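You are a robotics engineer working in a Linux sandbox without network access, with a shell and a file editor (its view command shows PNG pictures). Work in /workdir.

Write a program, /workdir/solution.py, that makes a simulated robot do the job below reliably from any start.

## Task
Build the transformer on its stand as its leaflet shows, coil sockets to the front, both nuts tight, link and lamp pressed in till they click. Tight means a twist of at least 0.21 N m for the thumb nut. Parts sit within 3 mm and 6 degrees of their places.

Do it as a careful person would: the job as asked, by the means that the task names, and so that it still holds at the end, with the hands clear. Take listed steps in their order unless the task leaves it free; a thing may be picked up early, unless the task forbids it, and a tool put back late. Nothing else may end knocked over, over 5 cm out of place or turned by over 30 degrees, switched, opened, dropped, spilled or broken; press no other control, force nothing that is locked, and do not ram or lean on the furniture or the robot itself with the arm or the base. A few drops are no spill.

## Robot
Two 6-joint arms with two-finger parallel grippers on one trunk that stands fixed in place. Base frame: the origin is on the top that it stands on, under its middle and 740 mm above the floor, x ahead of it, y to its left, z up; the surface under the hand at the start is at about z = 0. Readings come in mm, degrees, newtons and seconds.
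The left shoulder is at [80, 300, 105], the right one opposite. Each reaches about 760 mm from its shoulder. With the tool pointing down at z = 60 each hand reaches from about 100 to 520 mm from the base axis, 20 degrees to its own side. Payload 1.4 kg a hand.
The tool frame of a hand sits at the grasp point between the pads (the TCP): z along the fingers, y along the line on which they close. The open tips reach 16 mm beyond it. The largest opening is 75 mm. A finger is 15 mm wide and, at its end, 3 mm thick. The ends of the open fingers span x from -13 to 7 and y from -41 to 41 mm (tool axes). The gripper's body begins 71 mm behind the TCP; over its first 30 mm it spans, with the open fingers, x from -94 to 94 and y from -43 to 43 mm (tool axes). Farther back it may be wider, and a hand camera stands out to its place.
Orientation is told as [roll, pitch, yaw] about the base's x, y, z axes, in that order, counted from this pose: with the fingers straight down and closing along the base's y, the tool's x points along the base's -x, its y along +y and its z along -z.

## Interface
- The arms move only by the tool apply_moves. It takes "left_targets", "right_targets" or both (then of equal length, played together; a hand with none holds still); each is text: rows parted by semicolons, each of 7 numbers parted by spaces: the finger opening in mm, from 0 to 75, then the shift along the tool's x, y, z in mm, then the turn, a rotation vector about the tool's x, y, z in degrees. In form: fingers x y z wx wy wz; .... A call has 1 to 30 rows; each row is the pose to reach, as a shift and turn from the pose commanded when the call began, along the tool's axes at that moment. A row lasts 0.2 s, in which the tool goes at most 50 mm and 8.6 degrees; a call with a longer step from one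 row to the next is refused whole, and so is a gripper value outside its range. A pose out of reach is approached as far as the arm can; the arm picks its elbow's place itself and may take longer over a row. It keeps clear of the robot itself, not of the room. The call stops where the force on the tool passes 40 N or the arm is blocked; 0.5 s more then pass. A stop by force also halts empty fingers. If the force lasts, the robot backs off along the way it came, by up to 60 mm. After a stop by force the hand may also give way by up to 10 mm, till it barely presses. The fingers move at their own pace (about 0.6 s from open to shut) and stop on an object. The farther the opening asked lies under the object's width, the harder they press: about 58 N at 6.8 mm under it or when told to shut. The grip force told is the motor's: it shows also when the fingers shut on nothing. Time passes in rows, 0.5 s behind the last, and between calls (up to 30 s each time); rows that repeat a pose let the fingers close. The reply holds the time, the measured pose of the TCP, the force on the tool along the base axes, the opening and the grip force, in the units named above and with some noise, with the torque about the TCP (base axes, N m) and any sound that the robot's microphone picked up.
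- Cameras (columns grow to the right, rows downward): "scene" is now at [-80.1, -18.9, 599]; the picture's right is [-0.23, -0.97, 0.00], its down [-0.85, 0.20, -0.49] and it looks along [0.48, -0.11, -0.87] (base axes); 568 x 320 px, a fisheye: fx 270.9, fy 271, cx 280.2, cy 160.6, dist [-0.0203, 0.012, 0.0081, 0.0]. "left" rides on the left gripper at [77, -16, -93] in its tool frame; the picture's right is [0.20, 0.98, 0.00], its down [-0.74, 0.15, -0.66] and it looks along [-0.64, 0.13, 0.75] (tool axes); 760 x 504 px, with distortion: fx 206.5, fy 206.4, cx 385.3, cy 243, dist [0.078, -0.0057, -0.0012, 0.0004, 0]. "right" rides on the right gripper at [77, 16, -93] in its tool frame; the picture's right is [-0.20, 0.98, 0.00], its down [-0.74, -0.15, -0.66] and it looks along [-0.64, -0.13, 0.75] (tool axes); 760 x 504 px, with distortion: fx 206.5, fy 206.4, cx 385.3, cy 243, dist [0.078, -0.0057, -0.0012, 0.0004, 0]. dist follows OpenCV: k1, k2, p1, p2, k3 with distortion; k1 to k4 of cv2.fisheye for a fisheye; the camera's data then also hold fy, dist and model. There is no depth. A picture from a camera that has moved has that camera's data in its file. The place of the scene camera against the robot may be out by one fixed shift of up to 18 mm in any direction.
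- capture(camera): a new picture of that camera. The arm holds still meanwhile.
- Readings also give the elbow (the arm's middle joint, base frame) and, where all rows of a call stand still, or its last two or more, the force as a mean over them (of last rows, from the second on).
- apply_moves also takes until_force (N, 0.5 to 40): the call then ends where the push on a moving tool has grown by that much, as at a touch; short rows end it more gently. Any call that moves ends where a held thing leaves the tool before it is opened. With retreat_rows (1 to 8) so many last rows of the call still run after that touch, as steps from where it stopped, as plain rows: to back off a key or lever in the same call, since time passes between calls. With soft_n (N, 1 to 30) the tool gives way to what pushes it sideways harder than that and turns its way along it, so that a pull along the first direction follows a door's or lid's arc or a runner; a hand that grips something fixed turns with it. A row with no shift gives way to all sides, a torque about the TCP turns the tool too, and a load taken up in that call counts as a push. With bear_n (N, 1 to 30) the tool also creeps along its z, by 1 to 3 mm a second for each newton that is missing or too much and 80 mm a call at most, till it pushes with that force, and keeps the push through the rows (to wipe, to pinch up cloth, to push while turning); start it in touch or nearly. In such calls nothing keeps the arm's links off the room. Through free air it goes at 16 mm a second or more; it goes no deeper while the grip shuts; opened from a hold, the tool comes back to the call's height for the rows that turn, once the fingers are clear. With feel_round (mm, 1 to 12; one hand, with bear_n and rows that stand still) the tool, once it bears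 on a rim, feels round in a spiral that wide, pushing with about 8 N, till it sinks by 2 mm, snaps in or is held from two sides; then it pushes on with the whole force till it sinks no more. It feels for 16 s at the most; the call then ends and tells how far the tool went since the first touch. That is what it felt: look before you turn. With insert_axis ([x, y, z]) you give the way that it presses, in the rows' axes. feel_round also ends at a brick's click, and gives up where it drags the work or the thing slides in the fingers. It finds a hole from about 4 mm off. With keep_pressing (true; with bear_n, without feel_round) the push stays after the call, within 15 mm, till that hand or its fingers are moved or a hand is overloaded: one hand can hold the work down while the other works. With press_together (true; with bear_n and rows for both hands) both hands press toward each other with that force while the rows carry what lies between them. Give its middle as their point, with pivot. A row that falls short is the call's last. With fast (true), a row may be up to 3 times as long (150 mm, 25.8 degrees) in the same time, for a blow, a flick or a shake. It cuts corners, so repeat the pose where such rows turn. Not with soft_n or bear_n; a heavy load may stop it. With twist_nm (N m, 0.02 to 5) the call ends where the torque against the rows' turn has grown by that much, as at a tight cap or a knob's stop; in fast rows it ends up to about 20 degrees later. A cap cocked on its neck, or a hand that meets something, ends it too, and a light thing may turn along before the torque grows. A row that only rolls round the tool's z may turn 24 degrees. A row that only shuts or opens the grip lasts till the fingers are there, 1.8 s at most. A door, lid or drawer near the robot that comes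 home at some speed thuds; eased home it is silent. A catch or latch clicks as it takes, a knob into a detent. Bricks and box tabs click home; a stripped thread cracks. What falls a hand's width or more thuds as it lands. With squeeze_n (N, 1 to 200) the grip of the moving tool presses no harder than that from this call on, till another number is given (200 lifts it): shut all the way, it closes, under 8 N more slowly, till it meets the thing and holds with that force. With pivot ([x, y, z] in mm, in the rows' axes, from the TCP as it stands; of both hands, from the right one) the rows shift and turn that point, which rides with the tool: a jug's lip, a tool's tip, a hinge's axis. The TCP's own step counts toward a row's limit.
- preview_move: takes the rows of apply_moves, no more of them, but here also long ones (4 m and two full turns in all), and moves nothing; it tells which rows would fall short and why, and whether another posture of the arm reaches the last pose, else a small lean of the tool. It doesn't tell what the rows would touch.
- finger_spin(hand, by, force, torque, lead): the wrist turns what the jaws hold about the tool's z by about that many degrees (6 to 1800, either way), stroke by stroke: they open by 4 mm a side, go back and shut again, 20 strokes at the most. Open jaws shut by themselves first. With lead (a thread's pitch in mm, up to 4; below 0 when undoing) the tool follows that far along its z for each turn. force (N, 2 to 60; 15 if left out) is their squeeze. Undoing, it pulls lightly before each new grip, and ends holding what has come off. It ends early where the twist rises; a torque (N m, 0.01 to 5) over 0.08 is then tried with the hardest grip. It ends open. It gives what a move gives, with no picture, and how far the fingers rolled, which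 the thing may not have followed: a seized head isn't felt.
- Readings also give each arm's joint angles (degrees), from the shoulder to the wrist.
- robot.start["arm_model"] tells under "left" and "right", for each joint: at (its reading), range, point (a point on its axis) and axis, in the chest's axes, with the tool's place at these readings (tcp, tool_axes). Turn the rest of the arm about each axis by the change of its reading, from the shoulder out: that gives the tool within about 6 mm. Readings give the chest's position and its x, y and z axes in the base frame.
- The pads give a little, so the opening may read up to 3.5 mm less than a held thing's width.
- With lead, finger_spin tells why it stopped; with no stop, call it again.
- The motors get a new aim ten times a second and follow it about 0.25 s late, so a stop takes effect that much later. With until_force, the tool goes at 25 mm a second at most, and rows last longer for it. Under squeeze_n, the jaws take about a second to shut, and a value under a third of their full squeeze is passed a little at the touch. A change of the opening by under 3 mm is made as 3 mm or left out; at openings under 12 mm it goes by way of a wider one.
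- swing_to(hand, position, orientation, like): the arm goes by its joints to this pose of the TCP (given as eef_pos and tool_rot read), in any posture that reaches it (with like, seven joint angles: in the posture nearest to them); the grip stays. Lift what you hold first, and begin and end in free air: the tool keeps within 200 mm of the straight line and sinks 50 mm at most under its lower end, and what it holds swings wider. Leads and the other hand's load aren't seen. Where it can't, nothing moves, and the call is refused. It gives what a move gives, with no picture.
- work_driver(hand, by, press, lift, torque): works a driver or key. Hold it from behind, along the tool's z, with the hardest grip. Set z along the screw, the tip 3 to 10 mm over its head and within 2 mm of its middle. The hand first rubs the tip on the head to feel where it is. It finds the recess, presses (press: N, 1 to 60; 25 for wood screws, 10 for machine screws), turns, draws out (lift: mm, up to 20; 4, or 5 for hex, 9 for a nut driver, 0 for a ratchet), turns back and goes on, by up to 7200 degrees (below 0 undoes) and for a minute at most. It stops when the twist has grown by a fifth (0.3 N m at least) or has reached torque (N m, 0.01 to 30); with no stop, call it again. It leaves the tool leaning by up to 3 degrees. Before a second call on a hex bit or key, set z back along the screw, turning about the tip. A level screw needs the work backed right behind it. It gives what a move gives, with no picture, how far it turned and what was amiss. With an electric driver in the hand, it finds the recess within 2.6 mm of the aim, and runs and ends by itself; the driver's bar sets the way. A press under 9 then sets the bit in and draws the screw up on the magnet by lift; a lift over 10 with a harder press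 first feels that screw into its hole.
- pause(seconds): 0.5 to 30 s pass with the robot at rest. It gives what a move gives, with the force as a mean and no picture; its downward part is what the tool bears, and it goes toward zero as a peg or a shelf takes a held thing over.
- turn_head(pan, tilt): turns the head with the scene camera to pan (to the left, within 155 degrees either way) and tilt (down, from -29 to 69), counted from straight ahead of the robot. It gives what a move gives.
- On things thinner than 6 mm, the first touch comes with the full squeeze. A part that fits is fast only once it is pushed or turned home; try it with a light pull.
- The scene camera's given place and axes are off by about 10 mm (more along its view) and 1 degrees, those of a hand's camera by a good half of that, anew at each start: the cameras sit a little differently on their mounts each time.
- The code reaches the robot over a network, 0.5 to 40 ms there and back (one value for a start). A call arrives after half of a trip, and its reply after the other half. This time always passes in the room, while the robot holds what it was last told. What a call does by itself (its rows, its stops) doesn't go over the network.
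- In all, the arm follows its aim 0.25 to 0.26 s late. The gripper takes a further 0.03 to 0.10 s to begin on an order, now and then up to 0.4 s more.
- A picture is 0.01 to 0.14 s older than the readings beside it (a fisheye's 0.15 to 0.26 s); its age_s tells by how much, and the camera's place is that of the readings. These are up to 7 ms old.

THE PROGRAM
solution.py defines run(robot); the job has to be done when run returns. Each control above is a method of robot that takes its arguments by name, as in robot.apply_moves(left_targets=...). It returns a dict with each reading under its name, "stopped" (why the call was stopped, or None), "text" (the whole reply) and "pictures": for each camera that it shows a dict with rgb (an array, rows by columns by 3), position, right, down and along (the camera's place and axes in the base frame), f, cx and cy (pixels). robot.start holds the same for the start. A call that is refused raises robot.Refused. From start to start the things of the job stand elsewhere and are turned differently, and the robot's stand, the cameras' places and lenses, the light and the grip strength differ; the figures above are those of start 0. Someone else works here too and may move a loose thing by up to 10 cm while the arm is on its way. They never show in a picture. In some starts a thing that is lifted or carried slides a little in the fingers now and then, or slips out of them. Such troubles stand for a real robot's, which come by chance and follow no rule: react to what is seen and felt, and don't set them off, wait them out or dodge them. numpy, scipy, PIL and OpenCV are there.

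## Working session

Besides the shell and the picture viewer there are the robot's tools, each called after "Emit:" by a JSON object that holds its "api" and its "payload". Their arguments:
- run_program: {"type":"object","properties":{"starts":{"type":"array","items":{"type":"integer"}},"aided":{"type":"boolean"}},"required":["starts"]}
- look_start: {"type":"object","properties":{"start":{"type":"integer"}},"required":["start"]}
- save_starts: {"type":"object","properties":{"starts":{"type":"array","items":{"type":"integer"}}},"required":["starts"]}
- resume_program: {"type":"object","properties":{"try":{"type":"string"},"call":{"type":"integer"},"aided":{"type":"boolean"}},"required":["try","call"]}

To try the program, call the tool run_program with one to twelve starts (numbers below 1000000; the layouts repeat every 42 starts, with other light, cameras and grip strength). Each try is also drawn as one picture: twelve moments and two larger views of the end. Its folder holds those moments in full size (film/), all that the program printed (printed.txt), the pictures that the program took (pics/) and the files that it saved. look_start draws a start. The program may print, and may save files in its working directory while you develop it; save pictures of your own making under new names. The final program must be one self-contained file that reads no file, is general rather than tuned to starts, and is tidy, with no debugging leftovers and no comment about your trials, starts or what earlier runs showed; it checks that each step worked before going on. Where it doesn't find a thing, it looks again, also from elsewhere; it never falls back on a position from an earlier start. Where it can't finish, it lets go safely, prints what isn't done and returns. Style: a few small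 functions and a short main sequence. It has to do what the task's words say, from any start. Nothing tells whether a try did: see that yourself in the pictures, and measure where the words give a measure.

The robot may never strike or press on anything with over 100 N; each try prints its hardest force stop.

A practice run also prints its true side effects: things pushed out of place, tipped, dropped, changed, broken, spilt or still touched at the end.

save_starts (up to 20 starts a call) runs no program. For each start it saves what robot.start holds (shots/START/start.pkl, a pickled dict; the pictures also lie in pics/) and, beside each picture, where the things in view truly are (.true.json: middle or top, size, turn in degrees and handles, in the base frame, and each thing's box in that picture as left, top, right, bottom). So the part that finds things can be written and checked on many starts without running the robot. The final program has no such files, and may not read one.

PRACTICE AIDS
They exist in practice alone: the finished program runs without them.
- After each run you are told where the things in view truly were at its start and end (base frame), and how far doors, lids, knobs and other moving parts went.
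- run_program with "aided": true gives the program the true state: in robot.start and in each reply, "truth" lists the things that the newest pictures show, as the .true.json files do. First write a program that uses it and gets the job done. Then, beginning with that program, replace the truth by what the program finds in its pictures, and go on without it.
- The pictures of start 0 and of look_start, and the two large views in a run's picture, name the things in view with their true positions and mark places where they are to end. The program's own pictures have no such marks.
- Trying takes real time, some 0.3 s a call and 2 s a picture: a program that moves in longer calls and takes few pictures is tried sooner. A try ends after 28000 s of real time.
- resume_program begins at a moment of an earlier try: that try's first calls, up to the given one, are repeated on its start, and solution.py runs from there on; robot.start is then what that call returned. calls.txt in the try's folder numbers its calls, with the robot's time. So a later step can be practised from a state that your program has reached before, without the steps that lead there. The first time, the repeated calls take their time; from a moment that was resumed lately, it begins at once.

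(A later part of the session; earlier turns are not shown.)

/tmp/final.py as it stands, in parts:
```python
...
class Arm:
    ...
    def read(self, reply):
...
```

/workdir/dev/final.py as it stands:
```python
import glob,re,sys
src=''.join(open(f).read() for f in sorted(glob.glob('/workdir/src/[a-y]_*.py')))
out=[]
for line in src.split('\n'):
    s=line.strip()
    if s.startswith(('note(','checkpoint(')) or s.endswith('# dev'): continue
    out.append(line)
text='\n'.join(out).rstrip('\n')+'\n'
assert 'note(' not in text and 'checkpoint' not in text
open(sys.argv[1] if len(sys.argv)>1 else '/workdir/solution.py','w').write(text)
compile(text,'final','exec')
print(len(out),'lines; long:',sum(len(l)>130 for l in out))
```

```bash
cd /workdir && awk 'length>120 && $1 !~ /^note/ {print FILENAME":"FNR": "$0}' src/[a-y]_*.py | sed 's/^src\///'; cat > dev/unused.py <<'E'
import ast,sys,collections,re
text=open(sys.argv[1]).read(); tree=ast.parse(text)
words=collections.Counter(re.findall(r'[A-Za-z_]\w*',text))
for n in ast.walk(tree):
    if isinstance(n,(ast.FunctionDef,ast.ClassDef)) and words[n.name]<2: print('unused def',n.name)
    if isinstance(n,ast.FunctionDef):
        st={x.id for x in ast.walk(n) if isinstance(x,ast.Name) and isinstance(x.ctx,ast.Store)}|{a.arg for a in n.args.args}
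        ld={x.id for x in ast.walk(n) if isinstance(x,ast.Name) and isinstance(x.ctx,ast.Load)}
        if st-ld-{'_','self'}: print(n.name,'unused',st-ld)
st={x.id for x in ast.walk(tree) if isinstance(x,ast.Name) and isinstance(x.ctx,ast.Store)}
ld={x.id for x in ast.walk(tree) if isinstance(x,ast.Name) and isinstance(x.ctx,ast.Load)}
print(st-ld)
import builtins
df={n.name for n in ast.walk(tree) if isinstance(n,(ast.FunctionDef,ast.ClassDef))}|{a.arg for n in ast.walk(tree) if isinstance(n,ast.arguments) for a in n.args+n.kwonlyargs+[x for x in (n.vararg,n.kwarg) if x]}|{(a.asname or a.name) for n in ast.walk(tree) if isinstance(n,(ast.Import,ast.ImportFrom)) for a in n.names}|{n.name for n in ast.walk(tree) if isinstance(n,ast.ExceptHandler)}
print('undefined',ld-st-df-set(dir(builtins)))
sa={x.attr for x in ast.walk(tree) if isinstance(x,ast.Attribute) and isinstance(x.ctx,ast.Store)}
la={x.attr for x in ast.walk(tree) if isinstance(x,ast.Attribute) and isinstance(x.ctx,ast.Load)}
print('attrs never read',sa-la)
E
python dev/unused.py /tmp/final.py
```

```text
a_geom.py:89: MASSES = [(1, (0, 0, 132), 1.47), (2, (122, 0, 54), .98), (3, (20, 0, -55), .47), (4, (0, 0, -20), .4), (5, (-10, 0, -90), .7)]
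a_geom.py:90: # For the right arm: balls (centre, radius) round its hand, and capsules (ends, radius) round the trunk and the parked left arm.
a_geom.py:119:     rest = [q2, q3, pitch - q2 - q3 + np.pi, np.arcsin(np.clip(M[..., 1, 2], -1, 1)), -np.arctan2(M[..., 1, 0], M[..., 1, 1])]
a_geom.py:135:     gaps = [distance_to_line(balls, a, b) - radius for a, b, radius in TRUNK + [(shoulder, over, 43), (shoulder, elbow, 32)]]
b_shapes.py:99: CORE = Shape([("iron", box(pm(10), pm(45), (0, 20)))] + [("iron", box(pm(10), (25 * s, 45 * s), (0, 70))) for s in pm(1)])
b_shapes.py:101: BAR = Shape([("steel", box(pm(12), pm(90), (10, 12))), (MIRROR, box(pm(12), pm(90), (0, 10)))], [ring(0, y, 4.8, 12) for y in pm(POST_Y)])
b_shapes.py:113:                  [box(pm(10.5), pm(10.5), [46])[[0, 1, 3, 2]]] + [ring(SOCKET_X, y, 2.25, SOCKET_TOP, 8) for y in pm(9.5)])
b_shapes.py:116: FINGER = np.vstack([box((-5.5, 6.5), (0, 3), [16]), box((-20, 7.5), (0, 5.5), [0]), box((-90, 8), (0, 22), [-48]), box((-97, 8), (2, 23), [-62])])
b_shapes.py:120: FINGER_SKIN = np.vstack([p[(p[:, Z] > -25) == fine] for fine, step in ((True, 3), (False, 7)) for p in [skin(FINGER, step)]])
b_shapes.py:133:     return np.concatenate([apply(np.float32(tools), np.float32(points)), apply(np.float32(wrists), np.float32(WRIST_SKIN))], -2)
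c_view.py:13:     return pose(picture["position"], Rotation.from_matrix(np.array([picture[k] for k in ("right", "down", "along")]).T).as_matrix())
c_view.py:74:         return (self.shows(local)[1] & ~self.hidden(local, others)) * np.minimum(1, 200 ** 2 * self.pose[Z, 3] / norm(local, axis=1) ** 3)
c_view.py:93:         score = (inner >= slope[:, :-2]) * (inner > slope[:, 2:]) * inner / (inner + 20) * np.exp(-.5 * (steps[2:-2] / (.6 * reach)) ** 2)
c_view.py:103:         found = [view.edges(shape, T @ G, [(s, T @ H) for s, H in group if H is not G] + list(others)) for shape, G in group]
c_view.py:110:     """A group's pose, drawn from a guess onto the edges in the pictures; share is the part of its outline that was found."""
c_view.py:156:         fits += [Fit([view], group, guess, prior, covariance, others, (12, 8, 5, 3, 2, 2)[3 - rounds:]) for guess in guesses]
d_find.py:6: COLOURS = {"bench": (-.08, -.003, .012, .2, .024, .04), "side bench": (0, -.11, .21, .2, .022, .03), "sheen": (-.35, -.09, .19, .3, .03, .05),
d_find.py:31:     misfit = {name: 3 * np.log1p((((features - np.float32(c[:3])) / np.float32(c[3:])) ** 2).sum(-1) / 3) for name, c in COLOURS.items()}
d_find.py:40:     return np.stack([0 * best if c is MIRROR else np.minimum((ground - misfit[c]) / 1.5, 1.5 - (misfit[c] - best) / 2).clip(-1, 1)
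d_find.py:45:     """How well the colours in the pictures agree with a shape at pose T, and the share of it in sight. Lit faces count most."""
d_find.py:59:             np.add.at(sums, colour[k], weights[k] * colour_scores(view, uv[seen], shape.colours)[np.arange(len(k)), colour[k]])
d_find.py:74:         alike.append(colour_scores(view, uv[seen & ~view.hidden(local, others + [(shape, T)])], shape.colours[:1])[:, 0] > .5)
d_find.py:89:         self.points = np.moveaxis(np.mgrid[:2 * n[0] + 1, :2 * n[1] + 1, :1][..., 0], 0, -1) * step + np.r_[self.origin, height]
d_find.py:94:         cv2.fillConvexPoly(image, cv2.convexHull(np.int32((cast[:, 1::-1] - self.origin[::-1]) / self.step * 8)), value, shift=3)
d_find.py:171:         total += np.array([cv2.matchTemplate(scores, inner.stencil(view.pose[:3, 3], shape, T), cv2.TM_CCORR) for T in poses])
d_find.py:174:         if best[k] > max(0, .75 * best.max()) and all(abs((yaws[k] - yaws[j] + 180) % 360 - 180) > 40 for j, _ in found):
d_find.py:193:     """(rating, pose) of the best match of a shape in the area, where the ground has the height that its rest asks for."""
d_find.py:200:             fit = Fit(near, [(shape, EYE)], guess, guess, level_spread(guess, 8, 10, rise, lean), others, (8, 5, 3, 2, 2))
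d_find.py:212:                 return max(found + [f for other in rests if other is not rest for f in examine(views, other, spot)], key=first)
e_terrain.py:43:     return [cv2.resize(np.uint8(m), MAP_SIZE[::-1], interpolation=cv2.INTER_NEAREST) for m in ((seen > 0) & (bare <= seen / 4), bare > seen / 2)]
f_arm.py:11:     SIGMA = np.r_[20, 20, 5, .8, .8, 1.5, .6, .6, .6, 2.5, 2.5, 2.5, 5.5, 5.5, 5.5, .5, .5, .5, .001, .05, .1, .25, .25, .001]
f_arm.py:65:     """Moves by joint angles. The joints trail their command, so it leads them by their friction, their load and a learned sag."""
f_arm.py:81:         self.q = np.where(abs(motors - self.q) > 1, motors - GEAR_PLAY * self.way, self.q.clip(motors - GEAR_PLAY, motors + GEAR_PLAY))
f_arm.py:107:             text = ";".join(" ".join(f"{v:.3f}" for v in (self.opening, *row)) for row in untwist(inv(self.command) @ part))
f_arm.py:120:                 self.read(self.robot.swing_to(hand=self.side, position=goal[:3, 3].tolist(), orientation=list(self.reply[self.side + "_tool_rot"])))
f_arm.py:186:         fine = np.vstack([np.linspace(a, b, 20, endpoint=False) for a, b in zip([self.aim] + list(corners), corners)] + [corners[-1]])
f_arm.py:189:         length = np.r_[0, np.cumsum(np.maximum(far / speed, np.maximum(turned, abs(np.diff(fine, axis=0)).max(1)) / 6) + 1e-9)]
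f_arm.py:229:         return [(FINGER_SHAPE, hand @ np.diag([1, s, 1, 1]) @ shift(y=self.width / 2)) for s in pm(1)] + [(PALM_SHAPE, hand)]
f_arm.py:232:         """Measure how the held thing lies in the fingers, where it may have slid down. Returns whether it was made out."""
f_arm.py:237:         for wide in narrow + 25 * sliding + [spread(0, 0, 0, 0, 3, 0), spread(2.5, .5, 2.5, 1.5, 4, 1)] if fit.share < .5 else []:
f_arm.py:260:                 high = np.clip(np.linspace(*ends, 101)[[RNG.integers(30), -1 - RNG.integers(30)]] + lift, *LIMITS + [[6], [-6]])
f_arm.py:263:             for length, corners in sorted(((abs(np.diff([self.aim] + r, axis=0)).max(1).sum(), r) for r in routes), key=first):
f_arm.py:267:                     penalty = terrain.penalty(points) + 3 * (points[..., Z].min(1) < 50) + 5 * (room < 5) + 1000 * (room < 1)
g_things.py:9:     """Grips (tool poses on a shape) for pinches given as (centre, closing axis); the slighter a grip, the more it costs."""
g_things.py:14:         ways = turn(Y, np.arange(0, 360, 7.5))[:, None, None] @ turn(Z, [[0], [180]]) @ shift(z=-np.array([0, 4, 8, 10.5, 12.5, 14.5, 17]))
g_things.py:31:     """A part goes to its place on its mate; it comes down over the last entry mm and must fit at span mm to either side.
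g_things.py:33:     It stands proud by so many mm till it is screwed or pressed home. Its rests are the attitudes in which it can be found,
g_things.py:37:     def __init__(self, name, shape, rests=UPRIGHT, mate=None, place=EYE, entry=0., span=0., holds=(), turns=(0, 180), mass=0., proud=0.):
g_things.py:38:         self.name, self.shape, self.mate, self.place, self.entry, self.span, self.proud = name, shape, mate, place, entry, span, proud
g_things.py:64:         super().__init__(name, NUT, rests, stand, shift(0, y, 117.5), 16.5, 0, [(30, [((0, 0, 7.5), Y)])], turns, .05, 8)
g_things.py:70:     core = Thing("core", CORE, UPRIGHT + ON_FACE[:1], stand, shift(z=15.5), 5.5, 30, [(20, [((0, LEG_Y, 60), Y), ((0, 0, 10), X)])], mass=.55)
g_things.py:71:     red, blue = (Thing(colour + " coil", coil_shape(colour), UPRIGHT + ON_END + ON_FACE[:1] + UPSIDE_DOWN, core, shift(0, y, 20), 50, 14, [(48, [((0, 0, 42), X), ((0, 0, 42), Y)])], [0], .22)
g_things.py:74:     bar = Thing("clamp bar", BAR, UPRIGHT, stand, shift(z=105.5), 28.5, POST_Y, [(24, [((0, y, 6), X) for y in (0, 30, 55)])], mass=.13)
g_things.py:76:     link = Thing("link", LINK, ON_FACE[:1] + [shift(z=5.5)] + ON_END[:1], red, shift(SOCKET_X, 0, SOCKET_TOP - 15), 15, 9.5,
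g_things.py:77:                  [(30, [((0, 0, 26), Y)]), (30, [((0, 0, 26), Y)], 6, 15), (21, [((5, y, 25.5), Z) for y in (-10, -4, -2, 0, 2, 4, 10)], 8, 15)], proud=4)
g_things.py:79:                  [(30, [((0, 0, 22.5), Y)]), (30, [((0, 0, 22.5), Y)], 6, 15), (18.3, [((6, y, 22.35), Z) for y in (-13, -10, 10, 13)], 8, 15)], proud=4)
h_cell.py:22:             rating, T = search([view], STAND, UPRIGHT, [], np.array([330, 0]), (200, 500), self.ground, np.arange(-45, 46, 5), 8)
h_cell.py:33:         return [(t.shape, t.pose) for t in self.things if t.pose is not None and t not in left_out and t.seated in seated]
h_cell.py:38:         return Terrain(np.maximum(self.ground, floor), self.known(*left_out, *due) + [(t.shape, t.target()) for t in due], self.litter)
h_cell.py:60:         fit = align(view, [(shape, EYE)], thing.pose, level_spread(thing.pose, slide, slide, slide / 3, 25 / shape.reach), others)
h_cell.py:80:         keep = np.flatnonzero((joint_room(arm.side, q) > 6) & (abs(tools[:, Z, 3] - lowest - 55) < 55) & (tools[:, X, 3] > 110))[:500]
h_cell.py:126:         """Search the pictures for a thing, and take more of them while it isn't clearly seen. Returns whether it was found."""
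h_cell.py:141:                 unseen = np.prod([1 - .8 * view.clearness(cells, self.known()) for view in views] + [np.ones(len(cells))], 0)
h_cell.py:151:             thing.seated = max(norm(off[:2]) / (2.6 if thing.entry else 1.7), abs(off[Z]) / 3, norm(off[3:]) / 3.5) < 1 + thing.proud / 2
h_cell.py:177:         bases = {"left": EYE, "right": EYE, **{side: arm.model.base(arm.model.numbers) for side, arm in self.arms.items()}}
i_plan.py:16:     """Cost of following a thing through each series of poses (rows) in each grip (columns), for the given points of the hand.
i_plan.py:74:     """The best way to pick a thing up, for its place or else for a spot from which it can be taken there by a new grip."""
i_plan.py:77:         cost = np.vstack([effort(arm, hold.hand, lifted(poses), hold.grips @ lean, terrain) + hold.costs + 20 * (k > 0) for k, lean in enumerate(LEANS)])
i_plan.py:83:         plans.append(Plan(cost[k] + put[:, k].min(), arm, hold, last @ hold.grips[k], LEANS[lean[k]], poses[turned[k]] @ inv(last), True))
i_plan.py:91:             plans.append(Plan(cost[best] + rest[best], arm, hold, hold.grips[k], LEANS[lean[k]], poses[turned[k]], False))
j_skills.py:54:     """Go down till rest mm over the goal, circling with a light push wherever it sticks. Returns whether it got there."""
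j_skills.py:82:     cost = np.min([effort(arm, arm.plan.hold.hand, lifted(above(spots, gap)), arm.grip[None], terrain)[:, 0] + 200 * gap for gap in (2.5, 8, 16)], 0)
j_skills.py:136:     costs = {arm: effort(arm, hand_points(opening), lifted(plug.target()[None]), grips, terrain, 24)[0] + (yaws / 8) ** 2
k_nuts.py:22:     stages = np.array([above(nut.target(), height) @ turn(Z, -angle) for height in (0, nut.proud, 28) for angle in (0, STROKE / 2, STROKE)])
k_nuts.py:23:     efforts = {arm: effort(arm, hold.hand, stages[:7] @ nut.turns[:, None], grips, terrain) + costs for arm in cell.arms.values()}
k_nuts.py:43:     """Turn the hand about the post till it is so many degrees clockwise of its grip. Returns the twist that it feels."""
m_main.py:6:     """After a mishap: note what was dropped and where it happened, free the fingers of whatever isn't carried, and go up."""
m_main.py:14:         arm.aim, arm.way, arm.sag, arm.load = arm.q, np.zeros(6), np.zeros(6), arm.held.weight if arm.held else np.zeros(3)
{'SIGMA', '_', 'MEAN', 'MARGINS', 'NOISE'}
undefined set()
attrs never read set()
```

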